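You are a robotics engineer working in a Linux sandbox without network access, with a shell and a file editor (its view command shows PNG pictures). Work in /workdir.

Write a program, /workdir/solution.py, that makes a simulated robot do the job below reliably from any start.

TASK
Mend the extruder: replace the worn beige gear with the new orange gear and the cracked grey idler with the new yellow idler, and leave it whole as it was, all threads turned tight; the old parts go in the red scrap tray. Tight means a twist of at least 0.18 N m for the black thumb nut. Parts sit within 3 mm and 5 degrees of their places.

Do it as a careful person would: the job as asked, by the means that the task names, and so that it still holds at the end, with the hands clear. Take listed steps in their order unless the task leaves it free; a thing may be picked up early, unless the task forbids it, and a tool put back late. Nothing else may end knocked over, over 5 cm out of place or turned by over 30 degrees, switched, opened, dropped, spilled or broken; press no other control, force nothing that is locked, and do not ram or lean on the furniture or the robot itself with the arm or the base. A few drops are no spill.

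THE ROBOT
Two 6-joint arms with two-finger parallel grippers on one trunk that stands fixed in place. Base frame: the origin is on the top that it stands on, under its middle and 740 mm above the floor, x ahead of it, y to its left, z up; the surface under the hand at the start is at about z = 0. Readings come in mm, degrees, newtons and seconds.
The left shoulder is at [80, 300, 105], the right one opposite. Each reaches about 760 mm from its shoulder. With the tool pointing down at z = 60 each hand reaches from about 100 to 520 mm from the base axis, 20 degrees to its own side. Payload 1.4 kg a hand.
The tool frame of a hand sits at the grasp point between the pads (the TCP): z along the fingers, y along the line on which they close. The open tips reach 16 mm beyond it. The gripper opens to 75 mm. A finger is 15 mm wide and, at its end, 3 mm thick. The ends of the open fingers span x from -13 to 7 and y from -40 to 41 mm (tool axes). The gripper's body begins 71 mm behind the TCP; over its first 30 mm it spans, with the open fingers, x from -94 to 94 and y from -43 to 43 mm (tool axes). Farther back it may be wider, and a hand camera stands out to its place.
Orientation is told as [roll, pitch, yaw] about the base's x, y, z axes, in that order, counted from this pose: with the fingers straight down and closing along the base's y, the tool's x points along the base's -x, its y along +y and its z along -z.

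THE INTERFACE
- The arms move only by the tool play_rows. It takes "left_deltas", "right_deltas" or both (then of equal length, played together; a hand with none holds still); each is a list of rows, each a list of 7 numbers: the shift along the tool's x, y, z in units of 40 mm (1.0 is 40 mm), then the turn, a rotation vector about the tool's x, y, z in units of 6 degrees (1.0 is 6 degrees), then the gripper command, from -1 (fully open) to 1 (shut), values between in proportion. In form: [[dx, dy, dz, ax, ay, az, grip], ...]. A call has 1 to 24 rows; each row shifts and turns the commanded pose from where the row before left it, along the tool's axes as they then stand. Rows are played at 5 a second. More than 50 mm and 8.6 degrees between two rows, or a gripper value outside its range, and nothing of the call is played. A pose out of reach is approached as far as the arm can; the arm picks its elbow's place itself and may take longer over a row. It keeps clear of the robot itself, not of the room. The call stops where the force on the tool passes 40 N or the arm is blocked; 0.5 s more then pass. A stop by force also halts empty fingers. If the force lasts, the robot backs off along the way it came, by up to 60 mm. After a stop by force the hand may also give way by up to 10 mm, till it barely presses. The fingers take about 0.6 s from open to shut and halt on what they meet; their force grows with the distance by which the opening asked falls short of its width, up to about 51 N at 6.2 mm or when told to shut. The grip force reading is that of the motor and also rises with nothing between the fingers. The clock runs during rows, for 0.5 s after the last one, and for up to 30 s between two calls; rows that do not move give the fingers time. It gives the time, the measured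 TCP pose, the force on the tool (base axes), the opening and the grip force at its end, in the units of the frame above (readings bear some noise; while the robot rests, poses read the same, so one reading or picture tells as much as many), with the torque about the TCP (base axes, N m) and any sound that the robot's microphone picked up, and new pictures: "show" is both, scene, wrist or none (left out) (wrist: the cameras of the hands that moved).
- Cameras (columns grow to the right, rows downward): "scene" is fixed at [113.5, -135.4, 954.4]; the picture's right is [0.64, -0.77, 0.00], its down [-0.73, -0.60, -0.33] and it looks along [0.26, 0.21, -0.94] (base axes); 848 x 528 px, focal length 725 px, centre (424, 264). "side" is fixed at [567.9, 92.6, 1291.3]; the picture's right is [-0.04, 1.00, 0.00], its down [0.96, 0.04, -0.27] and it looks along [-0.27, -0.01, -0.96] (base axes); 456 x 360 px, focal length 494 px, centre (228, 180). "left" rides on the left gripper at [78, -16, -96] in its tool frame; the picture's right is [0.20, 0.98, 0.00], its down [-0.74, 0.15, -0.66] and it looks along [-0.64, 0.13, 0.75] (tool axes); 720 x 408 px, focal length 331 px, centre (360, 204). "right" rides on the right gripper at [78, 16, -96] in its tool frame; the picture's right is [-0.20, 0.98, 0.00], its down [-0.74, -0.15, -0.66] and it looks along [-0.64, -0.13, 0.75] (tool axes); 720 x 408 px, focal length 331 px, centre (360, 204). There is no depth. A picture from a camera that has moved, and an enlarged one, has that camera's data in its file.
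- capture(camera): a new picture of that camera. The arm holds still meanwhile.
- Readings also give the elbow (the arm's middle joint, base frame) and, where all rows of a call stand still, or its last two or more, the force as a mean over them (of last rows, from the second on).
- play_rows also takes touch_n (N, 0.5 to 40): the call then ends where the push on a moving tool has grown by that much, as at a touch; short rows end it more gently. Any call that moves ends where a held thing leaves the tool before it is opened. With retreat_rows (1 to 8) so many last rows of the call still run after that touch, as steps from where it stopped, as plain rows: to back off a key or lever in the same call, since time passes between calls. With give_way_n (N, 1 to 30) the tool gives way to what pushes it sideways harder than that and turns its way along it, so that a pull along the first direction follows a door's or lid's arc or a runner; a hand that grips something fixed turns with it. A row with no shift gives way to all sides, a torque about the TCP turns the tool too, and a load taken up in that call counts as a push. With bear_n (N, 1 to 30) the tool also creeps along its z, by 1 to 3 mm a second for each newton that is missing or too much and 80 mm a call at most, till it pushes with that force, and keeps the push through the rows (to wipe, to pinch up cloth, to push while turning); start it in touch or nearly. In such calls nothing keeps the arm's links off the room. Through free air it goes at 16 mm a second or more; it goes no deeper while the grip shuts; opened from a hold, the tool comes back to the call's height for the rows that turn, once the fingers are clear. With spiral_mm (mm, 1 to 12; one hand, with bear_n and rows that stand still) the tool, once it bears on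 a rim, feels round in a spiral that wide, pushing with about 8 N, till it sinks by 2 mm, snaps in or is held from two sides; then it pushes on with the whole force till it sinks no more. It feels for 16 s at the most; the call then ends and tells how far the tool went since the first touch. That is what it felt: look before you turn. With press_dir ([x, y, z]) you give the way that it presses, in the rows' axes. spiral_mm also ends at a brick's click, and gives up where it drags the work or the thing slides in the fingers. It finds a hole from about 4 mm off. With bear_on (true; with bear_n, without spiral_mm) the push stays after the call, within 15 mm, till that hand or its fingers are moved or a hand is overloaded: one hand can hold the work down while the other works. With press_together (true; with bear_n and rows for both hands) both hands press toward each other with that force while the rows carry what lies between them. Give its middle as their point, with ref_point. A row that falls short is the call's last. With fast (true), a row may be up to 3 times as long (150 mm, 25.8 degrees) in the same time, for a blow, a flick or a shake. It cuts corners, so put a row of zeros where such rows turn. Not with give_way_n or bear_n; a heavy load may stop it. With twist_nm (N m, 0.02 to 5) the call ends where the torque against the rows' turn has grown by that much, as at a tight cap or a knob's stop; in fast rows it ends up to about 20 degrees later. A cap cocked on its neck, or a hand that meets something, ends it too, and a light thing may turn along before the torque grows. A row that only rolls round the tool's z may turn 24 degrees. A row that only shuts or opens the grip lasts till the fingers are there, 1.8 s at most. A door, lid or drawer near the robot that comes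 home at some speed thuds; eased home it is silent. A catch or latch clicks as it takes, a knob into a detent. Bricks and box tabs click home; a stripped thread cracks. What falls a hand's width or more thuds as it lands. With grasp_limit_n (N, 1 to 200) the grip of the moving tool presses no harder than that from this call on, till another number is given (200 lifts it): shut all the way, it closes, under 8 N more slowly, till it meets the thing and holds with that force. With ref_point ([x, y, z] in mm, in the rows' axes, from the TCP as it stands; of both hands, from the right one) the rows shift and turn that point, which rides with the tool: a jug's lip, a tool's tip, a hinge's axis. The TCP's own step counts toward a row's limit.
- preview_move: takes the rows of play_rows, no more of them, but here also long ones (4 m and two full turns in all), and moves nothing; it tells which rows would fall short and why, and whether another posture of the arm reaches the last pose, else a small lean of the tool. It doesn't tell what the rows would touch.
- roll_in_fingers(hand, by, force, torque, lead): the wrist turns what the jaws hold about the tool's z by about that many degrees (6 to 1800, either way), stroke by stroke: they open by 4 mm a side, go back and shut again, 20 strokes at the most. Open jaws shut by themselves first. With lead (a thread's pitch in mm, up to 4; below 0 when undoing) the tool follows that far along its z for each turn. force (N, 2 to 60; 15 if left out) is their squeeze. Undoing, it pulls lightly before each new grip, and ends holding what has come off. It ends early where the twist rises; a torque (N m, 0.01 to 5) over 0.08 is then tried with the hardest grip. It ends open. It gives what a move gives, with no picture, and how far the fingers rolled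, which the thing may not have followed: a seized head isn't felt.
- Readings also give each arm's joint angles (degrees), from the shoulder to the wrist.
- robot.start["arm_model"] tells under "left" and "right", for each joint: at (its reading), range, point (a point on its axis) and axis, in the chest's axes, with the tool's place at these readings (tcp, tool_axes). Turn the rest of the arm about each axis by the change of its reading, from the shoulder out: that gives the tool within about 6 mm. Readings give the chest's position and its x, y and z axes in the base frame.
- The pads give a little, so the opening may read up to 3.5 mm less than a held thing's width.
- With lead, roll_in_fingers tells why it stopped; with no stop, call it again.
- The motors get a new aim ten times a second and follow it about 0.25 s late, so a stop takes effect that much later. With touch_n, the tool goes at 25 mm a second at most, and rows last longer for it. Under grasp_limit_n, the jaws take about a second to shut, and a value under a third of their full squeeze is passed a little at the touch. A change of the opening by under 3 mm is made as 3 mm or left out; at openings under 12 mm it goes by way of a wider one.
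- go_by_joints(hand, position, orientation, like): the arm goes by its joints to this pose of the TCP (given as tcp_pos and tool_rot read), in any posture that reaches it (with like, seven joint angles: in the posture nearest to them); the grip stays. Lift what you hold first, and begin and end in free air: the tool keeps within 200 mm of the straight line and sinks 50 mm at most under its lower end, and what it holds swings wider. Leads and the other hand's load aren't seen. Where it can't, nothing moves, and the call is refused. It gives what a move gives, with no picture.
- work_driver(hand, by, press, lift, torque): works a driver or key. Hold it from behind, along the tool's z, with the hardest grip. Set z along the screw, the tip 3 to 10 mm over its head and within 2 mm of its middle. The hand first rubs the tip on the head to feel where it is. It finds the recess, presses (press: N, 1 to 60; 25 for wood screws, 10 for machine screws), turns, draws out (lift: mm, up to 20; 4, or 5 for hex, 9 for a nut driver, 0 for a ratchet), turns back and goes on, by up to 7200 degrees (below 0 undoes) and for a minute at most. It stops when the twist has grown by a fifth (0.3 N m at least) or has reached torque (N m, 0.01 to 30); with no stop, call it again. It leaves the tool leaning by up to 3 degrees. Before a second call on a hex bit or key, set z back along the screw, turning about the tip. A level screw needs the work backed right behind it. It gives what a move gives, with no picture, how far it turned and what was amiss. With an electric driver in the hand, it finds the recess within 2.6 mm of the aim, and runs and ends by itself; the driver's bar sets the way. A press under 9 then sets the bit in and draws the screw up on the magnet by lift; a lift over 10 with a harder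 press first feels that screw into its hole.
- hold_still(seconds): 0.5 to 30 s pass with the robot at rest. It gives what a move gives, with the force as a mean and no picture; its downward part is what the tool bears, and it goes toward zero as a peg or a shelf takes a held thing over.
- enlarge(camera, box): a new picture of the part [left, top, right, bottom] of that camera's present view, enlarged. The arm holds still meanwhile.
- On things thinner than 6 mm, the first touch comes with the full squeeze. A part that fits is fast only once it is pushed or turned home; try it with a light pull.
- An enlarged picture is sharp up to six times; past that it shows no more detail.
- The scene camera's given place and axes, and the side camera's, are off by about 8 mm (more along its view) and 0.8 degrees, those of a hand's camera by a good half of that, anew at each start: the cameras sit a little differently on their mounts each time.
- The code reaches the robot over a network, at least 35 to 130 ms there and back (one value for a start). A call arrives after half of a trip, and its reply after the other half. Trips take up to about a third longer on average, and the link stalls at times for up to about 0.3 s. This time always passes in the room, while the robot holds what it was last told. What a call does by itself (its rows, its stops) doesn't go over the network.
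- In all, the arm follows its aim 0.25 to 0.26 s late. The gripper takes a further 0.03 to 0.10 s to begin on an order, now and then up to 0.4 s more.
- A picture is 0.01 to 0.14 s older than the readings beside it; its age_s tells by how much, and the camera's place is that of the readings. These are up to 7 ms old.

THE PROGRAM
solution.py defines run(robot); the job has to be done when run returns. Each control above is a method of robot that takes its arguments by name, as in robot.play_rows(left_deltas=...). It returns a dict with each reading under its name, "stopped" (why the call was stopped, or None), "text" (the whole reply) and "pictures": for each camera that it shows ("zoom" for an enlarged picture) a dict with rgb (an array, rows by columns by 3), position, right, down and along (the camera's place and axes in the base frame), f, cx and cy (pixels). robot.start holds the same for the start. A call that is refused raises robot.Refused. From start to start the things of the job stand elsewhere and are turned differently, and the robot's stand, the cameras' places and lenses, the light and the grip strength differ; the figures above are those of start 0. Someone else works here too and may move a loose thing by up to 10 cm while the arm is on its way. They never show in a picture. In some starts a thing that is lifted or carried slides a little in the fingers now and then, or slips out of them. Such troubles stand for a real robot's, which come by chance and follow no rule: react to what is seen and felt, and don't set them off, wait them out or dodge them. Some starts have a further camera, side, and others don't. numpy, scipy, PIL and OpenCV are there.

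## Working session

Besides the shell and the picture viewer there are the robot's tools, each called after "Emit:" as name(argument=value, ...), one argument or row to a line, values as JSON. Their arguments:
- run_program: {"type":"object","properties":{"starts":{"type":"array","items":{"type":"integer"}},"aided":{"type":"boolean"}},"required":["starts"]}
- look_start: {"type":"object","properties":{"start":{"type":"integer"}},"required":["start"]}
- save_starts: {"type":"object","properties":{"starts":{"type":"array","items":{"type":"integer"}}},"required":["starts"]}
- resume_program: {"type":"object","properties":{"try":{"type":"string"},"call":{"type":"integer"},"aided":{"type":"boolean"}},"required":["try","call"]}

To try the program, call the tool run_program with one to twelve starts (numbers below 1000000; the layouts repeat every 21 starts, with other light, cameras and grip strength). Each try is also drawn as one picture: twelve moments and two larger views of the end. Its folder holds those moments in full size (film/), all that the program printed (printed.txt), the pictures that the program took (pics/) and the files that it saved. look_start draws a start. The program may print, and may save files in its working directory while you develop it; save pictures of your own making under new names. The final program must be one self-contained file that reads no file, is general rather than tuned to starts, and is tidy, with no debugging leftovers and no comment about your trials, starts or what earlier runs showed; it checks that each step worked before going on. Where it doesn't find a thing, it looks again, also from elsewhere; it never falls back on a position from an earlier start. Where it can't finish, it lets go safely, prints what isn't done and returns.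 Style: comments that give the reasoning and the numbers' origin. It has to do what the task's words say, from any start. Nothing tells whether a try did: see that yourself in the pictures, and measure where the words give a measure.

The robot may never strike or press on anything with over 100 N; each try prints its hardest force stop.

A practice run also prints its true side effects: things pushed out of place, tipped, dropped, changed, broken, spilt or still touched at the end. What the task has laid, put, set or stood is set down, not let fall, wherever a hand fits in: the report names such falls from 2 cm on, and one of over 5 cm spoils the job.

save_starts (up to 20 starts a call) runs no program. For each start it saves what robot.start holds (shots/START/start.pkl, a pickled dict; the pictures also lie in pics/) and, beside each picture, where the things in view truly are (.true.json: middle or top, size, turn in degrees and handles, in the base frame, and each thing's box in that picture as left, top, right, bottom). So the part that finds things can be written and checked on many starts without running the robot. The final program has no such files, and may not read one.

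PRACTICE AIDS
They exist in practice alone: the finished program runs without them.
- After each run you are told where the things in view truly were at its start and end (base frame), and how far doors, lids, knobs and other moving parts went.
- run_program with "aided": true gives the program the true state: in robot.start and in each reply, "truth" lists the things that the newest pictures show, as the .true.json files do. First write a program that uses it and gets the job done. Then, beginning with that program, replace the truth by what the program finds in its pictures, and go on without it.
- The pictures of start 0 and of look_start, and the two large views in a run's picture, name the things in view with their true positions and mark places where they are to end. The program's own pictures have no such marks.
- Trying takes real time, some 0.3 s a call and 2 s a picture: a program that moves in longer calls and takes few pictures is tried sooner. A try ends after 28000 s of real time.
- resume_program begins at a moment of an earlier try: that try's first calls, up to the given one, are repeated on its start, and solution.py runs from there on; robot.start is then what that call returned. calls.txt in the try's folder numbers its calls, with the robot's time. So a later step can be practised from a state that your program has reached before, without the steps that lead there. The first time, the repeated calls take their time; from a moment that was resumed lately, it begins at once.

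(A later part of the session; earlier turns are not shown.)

```bash
cd /workdir && cat src/head.py src/geo.py src/shapes.py src/parts.py
```

```text
"""Mends the extruder with the left arm and its hand camera.

The thumb nut and the cover come off and are laid aside, the old idler and gear go in the scrap tray,
the new ones go on, and the cover and the nut go back. The arm's readings are some degrees off, so
each grasp and each fit is lined up by what the camera shows of the fingers, the part and its place.
"""
import re
from contextlib import suppress
from functools import lru_cache
from itertools import product

import cv2
import numpy as np
from scipy.spatial.transform import Rotation

# ------------------------------------------------------------------------------------------------
# Poses: 4 x 4 matrices, in mm and degrees throughout
# ------------------------------------------------------------------------------------------------

X, Y, Z = np.eye(3)
DOWN = np.diag([-1.0, 1.0, -1.0])   # the tool's axes at roll = pitch = yaw = 0


def rotvec(v):
    return cv2.Rodrigues(np.radians(np.asarray(v, float)))[0]


def turn_of(T):
    return Rotation.from_matrix(T[:3, :3]).as_rotvec(degrees=True)


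def pose(p=(0, 0, 0), R=np.eye(3)):
    T = np.eye(4)
    T[:3, :3], T[:3, 3] = R, p
    return T


def spin(yaw):
    return pose(R=rotvec(yaw * Z))


def inv(T):
    return pose(-T[:3, :3].T @ T[:3, 3], T[:3, :3].T)


def apply(T, p):
    return np.asarray(p, float) @ T[:3, :3].T + T[:3, 3]


def unit(v):
    return v / np.maximum(np.linalg.norm(v, axis=-1, keepdims=True), 1e-9)


def nudged(T, x, pivot=np.zeros(3)):
    """T shifted by x[:3] and turned by x[3:] about the pivot, all in T's own axes."""
    return T @ pose(pivot + x[:3], rotvec(x[3:])) @ pose(-pivot)


def nudge_between(A, B, pivot=np.zeros(3)):
    D = inv(A) @ B
    return np.r_[apply(D, pivot) - pivot, turn_of(D)]


def raised(T, height):
    return pose(height * Z) @ T


def wrapped(angle):
    return (angle + 180) % 360 - 180


def tilt_of(T):
    return np.degrees(np.arccos(np.clip(T[2, 2], -1, 1)))


def yaw_of(T):
    return np.degrees(np.arctan2(T[1, 0] - T[0, 1], T[0, 0] + T[1, 1]))


def levelled(T):
    return pose(T[:3, 3]) @ spin(yaw_of(T))


def lying_flat(T, within):
    """Level, either way up, if it is within that many degrees of it."""
    over = pose(R=DOWN) if tilt_of(T) > 90 else pose()
    return levelled(T @ over) @ over if tilt_of(T @ over) < within else T
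from geo import *  # DEV


# ------------------------------------------------------------------------------------------------
# Shapes: things are built of convex solids, which tell what they hide and where their edges are
# ------------------------------------------------------------------------------------------------

METAL, MAT, WOOD, TEAL, ORANGE, YELLOW, RED, BEIGE, BLACK, GREY, WHITE = range(11)


class Solid:
    """Bounding planes, and edge samples as (point, direction, one face's normal, the other's)."""

    def __init__(self, colour, normals, offsets, edges, bevel=0.0, weight=1.0, barrel=None):
        self.colour, self.bevel, self.weight, self.barrel = colour, bevel, weight, barrel
        self.normals, self.offsets = np.array(normals, float), np.array(offsets, float)
        self.edges = np.concatenate(edges)


def line(p, q, face, other, step, trim):
    length = max(np.linalg.norm(q - p) - 2 * trim, 0.0)
    n = int(round(length / step))
    along = (np.arange(n)[:, None] + 0.5) / max(n, 1) - 0.5
    rest = [np.tile(v, (n, 1)) for v in (unit(q - p), face, other)]
    return np.stack([(p + q) / 2 + along * length * unit(q - p)] + rest, axis=1)


def prism(colour, low, high, bevel=0.0, weight=1.0, step=2.5, ends=True, sides=True):
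    """The solid between two level outlines with the same number of corners."""
    low, high = np.array(low, float), np.array(high, float)
    middle, n = (low.mean(0) + high.mean(0)) / 2, len(low)
    walls = unit(np.cross(np.roll(low, -1, 0) - low, high - low))
    walls *= np.sign((walls * (low - middle)).sum(1))[:, None]
    edges = [np.zeros((0, 4, 3))]
    for k in range(n):
        if sides:
            edges.append(line(low[k], high[k], walls[k - 1], walls[k], step, bevel))
        if ends:
            edges.append(line(low[k], low[(k + 1) % n], walls[k], -Z, step, bevel))
            edges.append(line(high[k], high[(k + 1) % n], walls[k], Z, step, bevel))
    offsets = np.r_[(walls * low).sum(1), high[0, 2], -low[0, 2]]
    return Solid(colour, np.r_[walls, [Z, -Z]], offsets, edges, bevel, weight)


def oblong(x, y, z):
    return [(x[0], y[0], z), (x[1], y[0], z), (x[1], y[1], z), (x[0], y[1], z)]


def box(colour, x, y, z, bevel=0.0, weight=1.0, step=2.5):
    return prism(colour, oblong(x, y, z[0]), oblong(x, y, z[1]), bevel, weight, step)


def ring(x, y, r, z, n, face):
    a = (np.arange(n) + 0.5) * 2 * np.pi / n
    out = np.c_[np.cos(a), np.sin(a), 0 * a]
    return np.stack([[x, y, z] + r * out, np.cross(Z, out), np.tile(face * Z, (n, 1)), out], axis=1)


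def cylinder(colour, x, y, r, z, bevel=0.0, weight=1.0):
    n, out = int(np.clip(4 * r, 14, 60)), ring(0, 0, 1, 0, 16, 1)[:, 0]
    return Solid(colour, np.r_[out, [Z, -Z]], np.r_[out[:, :2] @ [x, y] + r, z[1], -z[0]],
                 [ring(x, y, r, z[1], n, 1), ring(x, y, r, z[0], n, -1)], bevel, weight,
                 (x, y, r, z[0] + bevel, z[1] - bevel))


def hole(x, y, z, top, bottom, weight=1.0):
    """A hole's rims, by their radii, on a part that is z high. Its planes enclose nothing, so it hides nothing."""
    rims = np.concatenate([ring(x, y, r, at, 16, face) for r, at, face in ((top, z, 1), (bottom, 0, -1)) if r])
    rims[:, 3] = 0.02 * rims[:, 3] - rims[:, 2]
    return Solid(METAL, [Z, -Z], [-9, -9], [rims], weight=weight)


class Shape:
    """Solids gathered into arrays. Each piece is (solids, where their origin lies)."""

    def __init__(self, *pieces):
        placed = [(s, np.array(at, float)) for solids, at in pieces for s in solids]
        self.colour, self.bevel, self.weight = (
            np.array([getattr(s, name) for s, _ in placed]) for name in ('colour', 'bevel', 'weight'))
        self.normals = np.concatenate([s.normals for s, _ in placed])
        self.offsets = np.concatenate([s.offsets + s.normals @ at for s, at in placed])
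        self.starts = np.cumsum([0] + [len(s.offsets) for s, _ in placed[:-1]])
        self.edges = np.concatenate([s.edges + np.outer([1, 0, 0, 0], at) for s, at in placed])
        self.owner = np.concatenate([np.full(len(s.edges), k) for k, (s, _) in enumerate(placed)])
        self.barrels = [(k, s.barrel + np.r_[at[:2], 0, at[2], at[2]])
                        for k, (s, at) in enumerate(placed) if s.barrel]
        self.points = self.edges[:, 0]
        self.middle = (self.points.min(0) + self.points.max(0)) / 2

    def depths(self, T, rays, grow=0.0):
        """For each ray from the camera and each solid, the depth at which it enters (or inf)."""
        rate = (rays @ T[:3, :3] @ self.normals.T + 1e-9).astype(np.float32)
        t = (self.offsets + grow - self.normals @ inv(T)[:3, 3]).astype(np.float32) / rate
        enter = np.maximum.reduceat(np.where(rate < 0, t, 0), self.starts, axis=1)
        leave = np.minimum.reduceat(np.where(rate > 0, t, np.inf), self.starts, axis=1)
        return np.where(enter < leave, enter, np.inf)

    def distance(self, points):
        """How far points lie outside the shape, at the least; negative inside."""
        beyond = points @ self.normals.T - self.offsets
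        return np.maximum.reduceat(beyond, self.starts, axis=1).min(axis=1)

    def outline(self, eye):
        """The edges that face the eye: points, outward directions, is it a silhouette, solid."""
        p, along, a, b = self.edges.transpose(1, 0, 2)
        bevel = self.bevel[self.owner, None]
        p = p - bevel * (a + b)
        ray = unit(p - eye)
        sees_a, sees_b = (ray * a).sum(1) < 0, (ray * b).sum(1) < 0
        out = unit(np.cross(along, ray))
        out *= np.where((out * (a + b)).sum(1) < 0, -1, 1)[:, None]
        rim = sees_a != sees_b
        p = p + bevel * np.where(rim[:, None], out, unit(a + b))
        rows = [np.c_[p, out, rim, self.owner][sees_a | sees_b]]
        for k, (x, y, r, z0, z1) in self.barrels:
            to, z = eye[:2] - [x, y], np.arange(z0 + 1.5, z1 - 1, 2.0)
            half = np.arccos(min(1.0, r / np.hypot(*to)))
            for angle in np.arctan2(to[1], to[0]) + np.array([half, -half]):
                out = np.tile([np.cos(angle), np.sin(angle), 0], (len(z), 1))
                rows.append(np.c_[out[:, :2] * r + [x, y], z, out, z * 0 + 1, z * 0 + k])
        rows = np.concatenate(rows)
        rows = rows[self.weight[rows[:, 7].astype(int)] > 0]
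        return rows[:, :3], rows[:, 3:6], rows[:, 6] > 0, rows[:, 7].astype(int)
from see import *  # DEV


# ------------------------------------------------------------------------------------------------
# The things of the job, measured from pictures. The extruder's origin is on the table under its
# shaft, with y toward the idler's pins. A loose part has these axes too, and its origin on its
# underside.
# ------------------------------------------------------------------------------------------------

def both(make):
    return [make(side) for side in (-1, 1)]


FRAME = [box(GREY, (-50, 50), (-78, 58), (0, 5), 0.5, step=4),
         *[cylinder(BLACK, x, y, 4.25, (5, 7), weight=0.6) for x in (-43, 43) for y in (-70.5, 50.5)],
         *[box(METAL, (-36, 36), y, (5, 44), 1, 0.4, 4) for y in ((38, 46), (-68, -60))],
         box(METAL, (-21, 21), (-56, -14), (10, 44), weight=0),                     # motor
         box(TEAL, (-38, 38), (-70, 48), (44, 54), 2, step=3),                      # deck
         cylinder(METAL, 0, -35, 11, (55, 65), weight=0),                           # pinion
         cylinder(TEAL, 0, -54, 5, (54, 80), weight=0.5),                           # post
         *both(lambda side: cylinder(TEAL, 24 * side, 30, 6, (54, 67), weight=0.5)),
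         *both(lambda side: cylinder(METAL, 24 * side, 30, 3, (67, 92), 0.8)),      # pins
         cylinder(METAL, 0, 0, 4, (54, 80)), cylinder(METAL, 0, 0, 3, (80, 101), 0.5)]

TRAY = [box(RED, (-84, 84), (-49, 49), (0, 24), 2, step=5)]
TRAY_WALLS = Shape(([*both(lambda side: box(RED, sorted((78 * side, 84 * side)), (-49, 49), (0, 24))),
                     *both(lambda side: box(RED, (-84, 84), sorted((43 * side, 49 * side)), (0, 24)))], (0, 0, 0)))
TRAY_FLOOR = 4.0


TOOTH = 360 / 34   # degrees from one of the gear's teeth to the next
HUB = [cylinder(METAL, 0, 0, 9.9, (10.6, 24)), cylinder(METAL, 0, 0, 7, (0, 2), weight=0), hole(0, 0, 24, 4.2, 4.2)]


def gear_solids(colour):
    """As it looks from afar, where the teeth blur into a rim."""
    return [cylinder(colour, 0, 0, 26, (2, 10.6)), *HUB]


def toothed_solids(colour):
    tooth = [[(23.5, -1.5, z), (27, -0.53, z), (27, 0.53, z), (23.5, 1.5, z)] for z in (2, 10.6)]
    teeth = [prism(colour, *apply(spin(k * TOOTH), tooth), step=1.5, sides=False) for k in range(34)]
    return [cylinder(colour, 0, 0, 24, (2, 10.6), weight=0), *HUB, *teeth]


def idler_solids(colour):
    """The roller turns between two tabs. The top shows its axle, and the underside has wider countersinks."""
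    return [box(colour, (-33, 33), (-8, 8), (0, 13), 1.2, step=2),
            *[box(colour, (-4.3, 4.3), (-13.7, -7), z, 0.4, step=1.5) for z in ((0, 2.5), (10.5, 13))],
            cylinder(METAL, 0, -10, 8, (3, 10), weight=0.7), hole(0, -10, 13, 2.4, 0, 2),
            *both(lambda side: hole(24 * side, 0, 13, 3.7, 4.3, 2))]


COVER = [box(TEAL, (-14, 14), (-60, 20), (0, 8), 1, step=2), box(TEAL, (-32, 32), (20, 40), (0, 8), 1, step=2),
         hole(0, 0, 8, 3.7, 3.5), *both(lambda side: hole(24 * side, 30, 8, 3.8, 4.6, 2))]

NUT = [cylinder(BLACK, 0, 0, 12.7, (4, 13)), cylinder(BLACK, 0, 0, 6.5, (0, 4)), hole(0, 0, 13, 3, 3)]
PITCH = 1.0    # the stud is an M6
THREAD = 5.5   # how high over its seat the nut stands where the thread begins

# A finger's outline in the tool's axes: z, how far it reaches back along x, and its thickness.
FINGER = [(16, -6.7, 2.3), (13, -9.7, 3.0), (4, -19.1, 4.7), (-6, -27.2, 6.15), (-18, -37.1, 10.1),
          (-30, -46.7, 15.3), (-42, -82, 20.2), (-52, -95, 24.3)]


def hand_shape(opening, *more):
    """The fingers and their slide, which is what the hand's camera sees of it."""
    solids = [box(BLACK, (-97, 7), (-62, 62), (-110, -54), weight=0, step=12), *more]
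    for side in (-1, 1):
        levels = [oblong((back, 6.2), side * (opening / 2 + np.array([0.04 * (16 - z), thick])), z)
                  for z, back, thick in FINGER]
        solids += [prism(BLACK, low, high, step=1.5, ends=high is levels[0])
                   for high, low in zip(levels, levels[1:])]
    return Shape((solids, (0, 0, 0)))


@lru_cache
def whole_hand(opening):
    """With the camera and the wrist, for keeping clear of things."""
    return hand_shape(min(opening, 75), box(BLACK, (-94, 97), (-43, 43), (-116, -71), step=5),
                      box(BLACK, (-90, 2), (-46, 46), (-230, -110), step=10))
```

```bash
cd /workdir && cat src/see.py
```

```text
from shapes import *  # DEV


# ------------------------------------------------------------------------------------------------
# Seeing: colours in a picture, and fitting a shape's edges to it
# ------------------------------------------------------------------------------------------------

MAT_COLOUR = np.array([0.74, 1.0, 1.32])   # the blue mat under neutral light; it sets the white balance


def hue_saturation(rgb):
    hsv = cv2.cvtColor(np.ascontiguousarray(rgb, np.float32), cv2.COLOR_RGB2HSV)
    return hsv[..., 0], hsv[..., 1], hsv[..., 2]


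def closed(mask, size):
    return cv2.morphologyEx(mask.astype(np.uint8), cv2.MORPH_CLOSE, np.ones((size, size))) > 0


def opened(mask, size):
    return ~closed(~mask, size)


def colours_of(rgb, white):
    """A colour class for each pixel of a picture that is scaled so that the mat's green is 1."""
    h, s, v = hue_saturation(rgb)
    r, g, b = rgb.transpose(2, 0, 1)
    rules = [(ORANGE, (h > 11) & (h < 34) & (r > 1.45 * g) & (s > 0.52) & (v > 0.45)),
             (YELLOW, (h > 33) & (h < 75) & (g > 1.9 * b) & (v > 0.45)),
             (RED, ((h <= 11) | (h > 340)) & (s > 0.35) & (v > 0.55)),
             (MAT, (h > 201) & (h < 228) & (s > np.where(v > 0.7, 0.28, 0.36)) & (v > 0.4)),
             (TEAL, (h > 145) & (h < 200) & (s > 0.13) & (v > 0.3)),
             (BLACK, v < 0.6),
             (WOOD, (h > 25) & (h < 60) & (s > 0.38)),
             (BEIGE, (h > 20) & (h < 65) & (s > 0.17)),
             (WHITE, v > white)]
    return np.select([mask for _, mask in rules], [c for c, _ in rules], GREY).astype(np.uint8)


def shows_as(classes, colour):
    """Plain colours fall in several classes, with the light and with what their gloss mirrors."""
    plain = {BLACK: (BLACK, GREY), GREY: (BLACK, GREY, BEIGE, WOOD, WHITE), BEIGE: (GREY, BEIGE, WOOD, WHITE)}
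    return np.isin(classes, plain.get(colour, colour))


class View:
    """A picture of the hand's camera. `mat` is the mat's colour as last seen, in case none shows."""

    def __init__(self, picture, mat):
        self.rgb = np.asarray(picture['rgb']).astype(np.float32)
        self.f, self.centre = float(picture['f']), np.array([picture['cx'], picture['cy']]) - 0.5
        self.size = np.array(self.rgb.shape[1::-1])
        smooth = cv2.GaussianBlur(self.rgb, (0, 0), 0.8)
        h, s, v = hue_saturation(smooth)
        blue = (h > 198) & (h < 235) & (s > 0.33) & (v > 50)
        self.mat = np.median(smooth[blue], axis=0) if blue.mean() > 0.06 else mat
        self.colours = colours_of(smooth * MAT_COLOUR / self.mat, min(1.5, 235 / self.mat[1]))

    def project(self, p):
        return self.centre + self.f * p[..., :2] / np.maximum(p[..., 2:], 1.0)

    def rays(self, uv):
        uv = np.asarray(uv, float)
        return np.concatenate([(uv - self.centre) / self.f, np.ones(uv.shape[:-1] + (1,))], axis=-1)

    def holds(self, uv, margin=0):
        return ((uv >= margin) & (uv <= self.size - 1 - margin)).all(axis=-1)

    def colour_at(self, uv):
        u, v = np.moveaxis(np.clip(np.round(uv), 0, self.size - 1).astype(int), -1, 0)
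        return self.colours[v, u]


def first_hit(scene, rays, grow=0.0):
    """Depth and colour of what each ray meets first in the scene: [(shape, pose in the camera)]."""
    depth, colour = np.full(len(rays), np.inf), np.full(len(rays), -1)
    for shape, T in scene:
        d = shape.depths(T, rays, grow)
        nearer = d.min(1) < depth
        depth[nearer], colour[nearer] = d.min(1)[nearer], shape.colour[d.argmin(1)][nearer]
    return depth, colour


def visible_edges(view, shape, T, others):
    """The shape's edge samples that the view shows, with their pixels, normals and backgrounds."""
    p, out, rim, owner = shape.outline(inv(T)[:3, 3])
    seen = apply(T, p)
    keep = view.holds(view.project(seen), 4) & (seen[:, 2] > 20)
    p, out, rim, owner, seen = (a[keep] for a in (p, out, rim, owner, seen))
    own = shape.depths(T, seen / seen[:, 2:], -0.3)
    own[np.arange(len(p)), owner] = np.inf
    # Other things count as 1 mm larger, so that their edges are not taken for this one's.
    keep = np.minimum(own.min(1), first_hit(others, seen / seen[:, 2:], 1.0)[0] + 3) > seen[:, 2] - 0.5
    p, out, rim, owner, seen = (a[keep] for a in (p, out, rim, owner, seen))
    uv = view.project(seen)
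    normal = unit(view.project(seen + 0.1 * out @ T[:3, :3].T) - uv)
    behind = first_hit([(shape, T)] + list(others), view.rays(uv + 3 * normal))[1]
    return p, uv, normal, rim, owner, behind


def edge_candidates(view, uv, normal, colour, contrasts, reach):
    """The four likeliest edges along each normal: their offsets in pixels and scores up to 1."""
    s = np.arange(-reach - 3, reach + 4)
    across = uv[:, None] + s[:, None] * normal[:, None]
    along = normal[:, None, ::-1] * [-1, 1]
    profile = sum(cv2.remap(view.rgb, (across + k * along).astype(np.float32), None, cv2.INTER_LINEAR,
                            borderMode=cv2.BORDER_REPLICATE) for k in (-2, -1, 0, 1, 2)) / 5
    slope = np.linalg.norm(profile[:, 3:-1] - profile[:, 1:-3], axis=2)
    before, here, after = slope[:, :-2], slope[:, 1:-1], slope[:, 2:]
    offset = s[3:-3] + np.clip(0.5 * (before - after) / np.minimum(before - 2 * here + after, -1e-6), -0.5, 0.5)
    # Strength by ratios, so that exposure doesn't matter; a change of tint counts more than one of shade.
    log = np.log(profile + 10)
    change = log[:, 5:-1] - log[:, 1:-5]
    shade = change.mean(2)
    strength = np.sqrt(0.5 * shade ** 2 + 3 * ((change - shade[..., None]) ** 2).sum(2))
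    score = np.clip((strength - 0.03) / 0.17, 0, 1) * ((here >= before) & (here > after))
    # A coloured solid must show its colour inside the edge, and lose it outside if the background differs.
    shown, colour_2d = view.colour_at(across), colour[:, None]
    own = (shown == colour_2d) * 0.5
    akin = own + ((shown == ORANGE) & (colour_2d == YELLOW)) * 0.5   # the idler's side mirrors the gear
    inside, outside = akin[:, :-6] + akin[:, 1:-5], own[:, 5:-1] + own[:, 6:]
    vivid = np.isin(colour, (TEAL, ORANGE, YELLOW, RED))
    score[vivid] *= 0.1 + 0.9 * inside[vivid]
    score[vivid & contrasts] *= 1 - 0.9 * outside[vivid & contrasts]
    dark = (colour == BLACK) & contrasts
    score[dark] *= np.where(shade[dark] > 0, 1, 0.2)
    best = np.argsort(-score * np.exp(-0.5 * (offset / reach) ** 2), axis=1)[:, :4]
    return np.take_along_axis(offset, best, 1), np.take_along_axis(score, best, 1)


class Fit:
    """The pose of a shape that best explains the edges in some views from one place of the camera.

    sights: [(view, shape, other things that may hide it)]; guess: its pose in the camera's axes;
    spread: the guess's standard deviations along and about the shape's axes, turning about pivot.
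    Gives pose, quality (the share of its outline that the views bear out), the number of outline
    samples in view, and information (the inverse covariance, by the views alone).
    """

    def __init__(self, sights, guess, spread, pivot=None):
        self.guess, self.spread = guess, np.array(spread, float)
        self.pivot = sights[0][1].middle if pivot is None else pivot
        self.pose, self.quality, self.samples, self.information = guess, 0.0, 0, np.zeros((6, 6))
        view, shape, _ = sights[0]
        doubt = self.spread[:2].max() + np.radians(self.spread[3:].max()) * 15
        reach = int(np.clip(2.5 * doubt * view.f / max(apply(guess, shape.middle)[2], 50), 6, 45))
        if self.improve(sights[:1], reach, 32):
            for reach, tries in ((8, 8), (4, 1), (3, 1)):
                self.improve(sights, reach, tries)

    def measure(self, view, shape, others, reach):
        p, uv, normal, rim, owner, behind = visible_edges(view, shape, self.pose, others)
        if not len(p):
            return np.zeros((0, 6)), np.zeros((0, 4)), np.zeros((0, 4)), np.zeros(0)
        colour = shape.colour[owner]
        contrasts = rim & (behind != colour)
        offset, score = edge_candidates(view, uv, normal, colour, contrasts, reach)
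        seen = apply(self.pose, p)
        pull = np.c_[normal, -(normal * seen[:, :2]).sum(1) / seen[:, 2]] * view.f / seen[:, 2:]
        pull = pull @ self.pose[:3, :3]
        weight = shape.weight[owner] * np.where(contrasts, 1, np.where(rim, 0.5, 0.25))
        return np.c_[pull, np.radians(np.cross(p - self.pivot, pull))], offset, score, weight

    def improve(self, sights, reach, tries):
        """Anneals several starting poses toward the edges within reach, and keeps the best."""
        J, offset, score, weight = (np.concatenate(a) for a in zip(*(self.measure(*s, reach) for s in sights)))
        if len(J) < 12:
            return False
        prior, home = np.diag(self.spread ** -2), nudge_between(self.pose, self.guess, self.pivot)
        scatter = np.linalg.inv(prior + J.T @ J / len(J) * (4 / reach) ** 2)
        x = np.random.default_rng(0).multivariate_normal(np.zeros(6), 2 * scatter, tries)
        x[0] = 0
        squares = (J[:, :, None] * J[:, None]).reshape(-1, 36)
        for sigma in np.geomspace(reach / 3, max(0.8, reach / 16), 8):
            near = score * np.exp(-0.5 * ((offset - (x @ J.T)[..., None]) / sigma) ** 2)
            total = near.sum(2)
            # Neighbouring samples share their errors, so each counts as twice as noisy as it looks.
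            w = weight * total / (total + 0.15) / (2 * sigma) ** 2
            information = (w @ squares).reshape(-1, 6, 6)
            pulled = (w * (near * offset).sum(2) / (total + 1e-9)) @ J + prior @ home
            x = np.linalg.solve(information + prior, pulled[..., None])[..., 0]
        merit = 0.3 * np.log1p(total / 0.3) @ weight - 0.5 * (((x - home) / self.spread) ** 2).sum(1)
        best = merit.argmax()
        close = np.abs(offset - (J @ x[best])[:, None]) < 1.5
        self.quality = (score * close).max(1) @ weight / weight.sum()
        self.pose, self.samples = nudged(self.pose, x[best], self.pivot), len(J)
        self.information = information[best]
        return True


def colour_match(view, shape, T, colour, others):
    """Share of the shape's visible area of this colour that has it in the view, and that area in px."""
    uv = view.project(apply(T, shape.points))
    low, high = np.maximum(uv.min(0), 0), np.minimum(uv.max(0), view.size - 1)
    if (high - low).min() < 4:
        return 0.0, 0.0
    grid = np.stack(np.meshgrid(*np.linspace(low, high, 28).T), -1).reshape(-1, 2)
    depth, expected = first_hit([(shape, T)], view.rays(grid), -0.5)
    grid = grid[(expected == colour) & (depth < first_hit(others, view.rays(grid), 0.5)[0])]
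    if len(grid) < 8:
        return 0.0, 0.0
    return shows_as(view.colour_at(grid), colour).mean(), len(grid) * np.prod(high - low) / 27 ** 2


class Patches:
    """Where a view shows a colour that the known things in it don't account for."""

    def __init__(self, view, colour, known):
        self.view, self.colour = view, colour
        coarse = np.dstack(np.meshgrid(*[np.arange(2, size, 4) for size in view.size]))
        depth, theirs = first_hit(known, view.rays(coarse.reshape(-1, 2)), 2.5)
        self.depth, self.unclear = (
            cv2.resize(np.float32(a).reshape(coarse.shape[:2]), tuple(view.size), interpolation=cv2.INTER_NEAREST)
            for a in (depth, shows_as(theirs, colour) | (theirs == METAL) | (depth < 140) & (theirs == BLACK)))
        self.mask = shows_as(view.colours, colour) & (self.unclear == 0)

    def blobs(self):
        mask = opened(self.mask, 3)
        count, labels = cv2.connectedComponents(cv2.dilate(mask.astype(np.uint8), np.ones((7, 7))))
        blobs = [np.argwhere((labels == k) & mask)[:, ::-1] for k in range(1, count)]
        return [blob for blob in blobs if len(blob) > 60]

    def overlap(self, shape, T, corners):
        """How well a pose (in the camera) covers what lies within the corners, and the pixels from its middle to that."""
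        view = self.view
        uv = np.r_[np.clip(view.project(apply(T, shape.points[::3])), 0, view.size - 1), corners]
        grid = np.stack(np.meshgrid(*np.linspace(uv.min(0), uv.max(0), 24).T), -1).reshape(-1, 2)
        (u, v), (depth, colour) = grid.T.astype(int), first_hit([(shape, T)], view.rays(grid))
        tells = (self.unclear[v, u] == 0) & ((depth < self.depth[v, u] + 8) | np.isinf(depth)) & (colour != METAL)
        expected, found = tells & (colour == self.colour), tells & self.mask[v, u]
        if not expected.any() or not found.any():
            return 0.0, np.zeros(2)
        return (expected & found).sum() / (expected | found).sum(), grid[found].mean(0) - grid[expected].mean(0)
```

```bash
cd /workdir && cat src/arm.py
```

```text
from parts import *  # DEV


# ------------------------------------------------------------------------------------------------
# The left arm. All moves are planned in joint angles, where its friction and its errors live.
# ------------------------------------------------------------------------------------------------

class Trouble(Exception):
    """A step didn't come out as it should; it may be tried again."""


class Slipped(Trouble):
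    """The part has left the fingers."""


JOINTS = [0, 1, 3, 4, 5, 6]   # the third of the seven angles that are read is always zero
OPEN = 75.0
ROW_UNITS = np.array([40.0, 40, 40, 6, 6, 6])


def tool_reading(reply):
    R = Rotation.from_euler('xyz', reply['left_tool_rot'], degrees=True).as_matrix()
    return pose(reply['left_tcp_pos'], R @ DOWN)


def drawn_in(q):
    """The same bearing and turn of the wrist, with the hand high up and near the arm's foot."""
    return np.array([q[0], 5, 85, 85, 90, q[5]])


class Chain:
    """Kinematics by the joint axes that the robot tells."""

    def __init__(self, start):
        model, chest = start['arm_model']['left'], np.array(start['chest position'])
        self.at = np.array(model['at'])[JOINTS]
        self.low, self.high = np.array(model['range'])[JOINTS].T
        self.points, self.axes = np.array(model['point'])[JOINTS] + chest, unit(np.array(model['axis'])[JOINTS])
        self.tool = pose(model['tcp'] + chest, Rotation.from_matrix(np.array(model['tool_axes']).T).as_matrix())
        self.base = self.points[0] * [1, 1, 0]

    def frames(self, q):
        T, points, axes = np.eye(4), [], []
        for p, a, angle in zip(self.points, self.axes, q - self.at):
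            points.append(apply(T, p))
            axes.append(T[:3, :3] @ a)
            R = rotvec(a * angle)
            T = T @ pose(p - R @ p, R)
        return T @ self.tool, np.array(points), np.array(axes)

    def fk(self, q):
        return self.frames(q)[0]

    def bearing(self, points):
        return np.degrees(np.arctan2(*(points - self.base).T[1::-1]))

    def wrist(self, T, points):
        """About the last joint's angle, for a tool that is turned like T and stands at these points."""
        return wrapped(yaw_of(T @ pose(R=DOWN)) - self.bearing(points))

    def ik(self, T, q=None):
        if q is None:   # begin with the elbow up and the arm pointing at the place
            q = [-self.bearing(T[:3, 3]), 15, 80, 75, 90, self.wrist(T, T[:3, 3])]
        q = np.array(q, float)
        for _ in range(30):
            now, points, axes = self.frames(q)
            miss = np.r_[T[:3, 3] - now[:3, 3], turn_of(T @ inv(now))]
            if np.abs(miss).max() < 0.003:
                q[5] = wrapped(q[5])
                return q
            J = np.vstack([np.radians(np.cross(axes, now[:3, 3] - points)).T, axes.T])
            step = np.linalg.solve(J.T @ J + 1e-4 * np.eye(6), J.T @ miss)
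            q += step * min(1.0, 20 / np.abs(step).max())
        return None

    def leaning_ik(self, T, q=None):
        """High up or far out the tool can't point straight down; it then leans outward as much as it must.
        Near the arm's foot it swings about the wrist for that, which keeps the wrist off the first joint's axis."""
        out = (T[:3, 3] - self.base) * [1, 1, 0]
        axis, swing = np.cross(unit(out), Z), unit(out) * np.interp(np.linalg.norm(out), (140, 210), (3.3, 0))
        for lean in range(0, 60, 2):
            found = self.ik(pose(T[:3, 3] + swing * lean, rotvec(axis * lean) @ T[:3, :3]), q)
            if found is not None and found[3] < self.high[3] - 1 and found[2] > 20:
                return found
        raise Trouble('a place is out of reach')

    def margin(self, q):
        return -99.0 if q is None else min((q - self.low).min(), (self.high - q).min())


class Arm:
    # Each joint trails its aim by up to a degree. An approach that always turns the joints the same
    # way (that of a descent) and ends slowly leaves the same lag each time, so it can be allowed for.
    BACK = np.array([1.5, 1.5, 2.5, -2.5, 1.5, 1.5])
    FRICTION = np.array([0.5, 0.5, 0.9, 0.6, 0.55, 0.55])
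    RAMP = [1, 1, 0.8, 0.6, 0.4, 0.3, 0.2, 0.1, 0]
    TRAVEL_HEIGHT = 155.0   # a held part then passes 25 mm over the extruder's stud

    def __init__(self, robot):
        self.robot, self.chain = robot, Chain(robot.start)
        self.error = np.zeros(8)   # what the six joints truly differ from their readings, and two sags
        self.lag = np.sign(self.BACK) * self.FRICTION
        self.grip, self.holding = -1.0, False
        self.note(robot.start)
        self.take_aim(self.q)

    def take_aim(self, q):
        """aim: the joint angles last asked for. command: the pose that the robot has summed up from the rows."""
        self.aim, self.command = q.copy(), self.chain.fk(q)

    def note(self, reply):
        self.reply, self.opening = reply, reply['left_gripper_width']
        angles = np.array(reply['left_joint angles'])[JOINTS]
        finer = self.chain.ik(tool_reading(reply), angles)
        self.q = angles if finer is None else finer

    def deviation(self, q, error):
        """Shoulder and elbow sag in proportion to how far out from them the wrist is."""
        points = self.chain.frames(q)[1]
        levers = np.linalg.norm((points[3] - points[1:3])[:, :2], axis=1) / 250 - 0.8
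        return error[:6] + np.r_[0, error[6:8] * levers, 0, 0, 0]

    def tool_at(self, q, error=None):
        return self.chain.fk(q + self.deviation(q, self.error if error is None else error))

    @property
    def tool(self):
        return self.tool_at(self.q)

    def joints_for(self, T, near=None):
        q = self.chain.ik(T, near)
        return None if q is None else q - self.deviation(q, self.error)

    def reach(self, T):
        q = self.chain.leaning_ik(T)
        return q - self.deviation(q, self.error)

    def nearness_to_body(self, T):
        """Asks the robot about the way down to a pose and round it: a cost, or inf where it would meet its body."""
        trials = [(np.inf, shift) for shift in ((150 - T[2, 3]) * Z, -25 * T[:3, 2], -3 * Z)]
        trials += [(cost, gap * way - 3 * Z) for cost, gap in ((6, 8), (2, 22)) for way in (-X, Y, -Y)]
        try:
            ends = [self.reach(pose(shift) @ T) for _, shift in trials]
        except Trouble:
            return np.inf
        aims = [*np.linspace(drawn_in(self.aim), drawn_in(ends[0]), 10), *ends]
        poses = [self.command] + [self.chain.fk(np.clip(q, self.chain.low + 2, self.chain.high - 2)) for q in aims]
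        rows = [[*nudge_between(A, B) / ROW_UNITS, -1] for A, B in zip(poses, poses[1:])]
        text = self.robot.preview_move(left_deltas=rows)['text']
        if 'fall short' in text: say('  preview', T[:3, 3], ends[1], text[:200])  # DEV
        met = re.search(r'row (\d+): the arm would meet', text)
        return trials[max(int(met[1]) - 11, 0)][0] if met else 0

    def play(self, aims, rest=1):
        """Runs through the aims, in rows of up to 38 mm and 7.7 degrees (5 of any but the last joint), and rests."""
        rows = []
        for aim in aims:
            aim = np.clip(aim, self.chain.low + 1, self.chain.high - 1)
            path = [self.chain.fk(q) for q in np.linspace(self.aim, aim, 7)]
            sixths = np.array([nudge_between(A, B) for A, B in zip(path, path[1:])]).reshape(6, 2, 3)
            count = max(6 * (np.linalg.norm(sixths, axis=2) / [38, 7.7]).max(), np.abs(aim - self.aim)[:5].max() / 5)
            for q in np.linspace(self.aim, aim, int(count) + 2)[1:]:
                # The robot drops a row's finest digits; what is rounded off here goes into the next row.
                step = np.round(nudge_between(self.command, self.chain.fk(q)) / ROW_UNITS * 500) / 500
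                rows.append([*step, self.grip])
                self.aim, self.command = q, nudged(self.command, step * ROW_UNITS)
        self.send(rows + [[0] * 6 + [self.grip]] * rest)

    def roll(self, angle, pace=15.0, **options):
        """Turns about the tool's own axis, anticlockwise as seen from above, by `pace` degrees a row."""
        count = int(np.ceil(abs(angle) / pace))
        turn = round(-angle / count / 6, 3)
        for _ in range(count):
            self.command = self.command @ spin(6 * turn)
            self.aim = self.chain.ik(self.command, self.aim)
        return self.send([[0, 0, 0, 0, 0, turn, self.grip]] * count + [[0] * 6 + [self.grip]], **options)

    def send(self, rows, **options):
        for first in range(0, len(rows), 24):
            try:
                reply = self.robot.play_rows(left_deltas=rows[first:first + 24], **options)
            except self.robot.Refused as refusal:
                self.take_aim(self.q)
                self.renew_aim()
                raise Trouble(f'a move was refused ({refusal})')
            self.note(reply)
            say('  play', len(rows), self.q - self.aim, reply['left_force'], reply['left_ft_torque'][2], self.opening, reply['stopped'], extra(reply))  # DEV
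            why = reply['stopped'] or ('out of reach' if 'out of reach' in reply['text'] else '')
            if why:
                self.take_aim(self.q)   # the robot has set its aim to about where it is
            if self.holding and (self.opening < 6 or 'left the tool' in why):
                self.holding = False
                raise Slipped('it slipped out of the fingers')
            if why and not (options and 'torque' in why):
                raise Trouble(f'the arm was stopped ({why})')
            if why:
                return True
        return False

    def set_opening(self, opening):
        self.grip = float(np.clip(1 - 2 * opening / OPEN, -1, 1))
        self.play([], rest=2)

    def shift(self, shift, step=4.0):
        """Straight on from the present aim."""
        shares = np.linspace(0, 1, int(np.linalg.norm(shift) / step) + 2)[1:]
        self.play([self.chain.leaning_ik(pose(share * shift) @ self.command, self.aim) for share in shares])

    def renew_aim(self):
        """The robot's sum of the rows drifts from this one's; a move to the aim as such sets both equal."""
        q = np.clip(self.aim, self.chain.low + 2, self.chain.high - 2)
        T = self.chain.fk(q)
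        angles = Rotation.from_matrix(T[:3, :3] @ DOWN).as_euler('xyz', degrees=True)
        try:
            self.note(self.robot.go_by_joints(hand='left', position=T[:3, 3].tolist(), orientation=angles.tolist(),
                                              like=np.insert(q, 2, 0).tolist()))
        except self.robot.Refused as e:  # DEV
            say('  resync refused', e)  # DEV
            return  # DEV
        except self.robot.Refused:
            return   # too near something for such a move; the next one makes up for it
        say('  resync', self.q - q, self.reply['stopped'], extra(self.reply))  # DEV
        self.take_aim(q)

    def rise(self):
        """Straight up to the travelling height, or as far as the arm can keep to that line and on by the joints."""
        height, aims = self.TRAVEL_HEIGHT - self.tool[2, 3], []
        if height < 10:
            return
        try:
            for h in np.linspace(0, height, int(height / 15) + 2)[1:]:
                aims.append(self.chain.leaning_ik(raised(self.command, h), self.aim))
        except Trouble:
            aims.append(drawn_in(self.aim))
        self.play(aims)
        self.renew_aim()

    def swing(self, q):
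        """To joint angles high over the table. A long swing is made with the arm drawn in."""
        self.rise()
        aims = [q]
        if abs(q[0] - self.aim[0]) > 12:
            aims = [drawn_in(a) if a[1] > 15 else a for a in (self.aim, q)] + aims
        self.play(aims)

    def travel(self, T):
        """To the pose, from straight above."""
        height = max(self.TRAVEL_HEIGHT - T[2, 3], 0)
        self.swing(self.reach(raised(T, height)))
        steps = np.linspace(height, 0, int(height / 15) + 2)[1:]
        self.play([self.reach(raised(T, h)) + self.lag for h in steps if h > 18])

    def settle_within(self, T, slack, tries=5):
        """Joints stick and slip by chance, so the approach is made again till it comes out close enough."""
        for _ in range(tries):
            self.settle(T)
            if self.is_at(T, slack):
                break

    def is_at(self, T, slack):
        miss = nudge_between(T, self.tool)
        say('  miss', miss)  # DEV
        return np.linalg.norm(miss[:2]) < slack and abs(miss[2]) < 4 and np.abs(miss[3:]).max() < 1.5 * slack

    def settle(self, T, onward=None):
        """The slow approach to a pose from 20 mm higher up. With onward, it runs on by that shift."""
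        q = self.reach(T)
        if self.chain.margin(q) < -4:
            raise Trouble('a place is beyond the range of a joint')
        aims = [q + self.lag - share * self.BACK for share in self.RAMP]
        if onward is not None:
            shares = np.linspace(0, 1, int(np.linalg.norm(onward) / 2.5) + 2)[1:]
            aims += [self.reach(pose(share * onward) @ T) + self.lag for share in shares]
        self.play(aims)
        # Friction leaves the tool up to 10 mm off its aim, and laying a part down adds a few.
        if np.linalg.norm((self.chain.fk(self.q) - self.command)[:3, 3]) > 22:
            self.play([self.q])
            raise Trouble('the hand is held up by something')
        if onward is None and np.abs(q - self.q).max() < 2:
            self.lag += 0.6 * (q - self.q)
```

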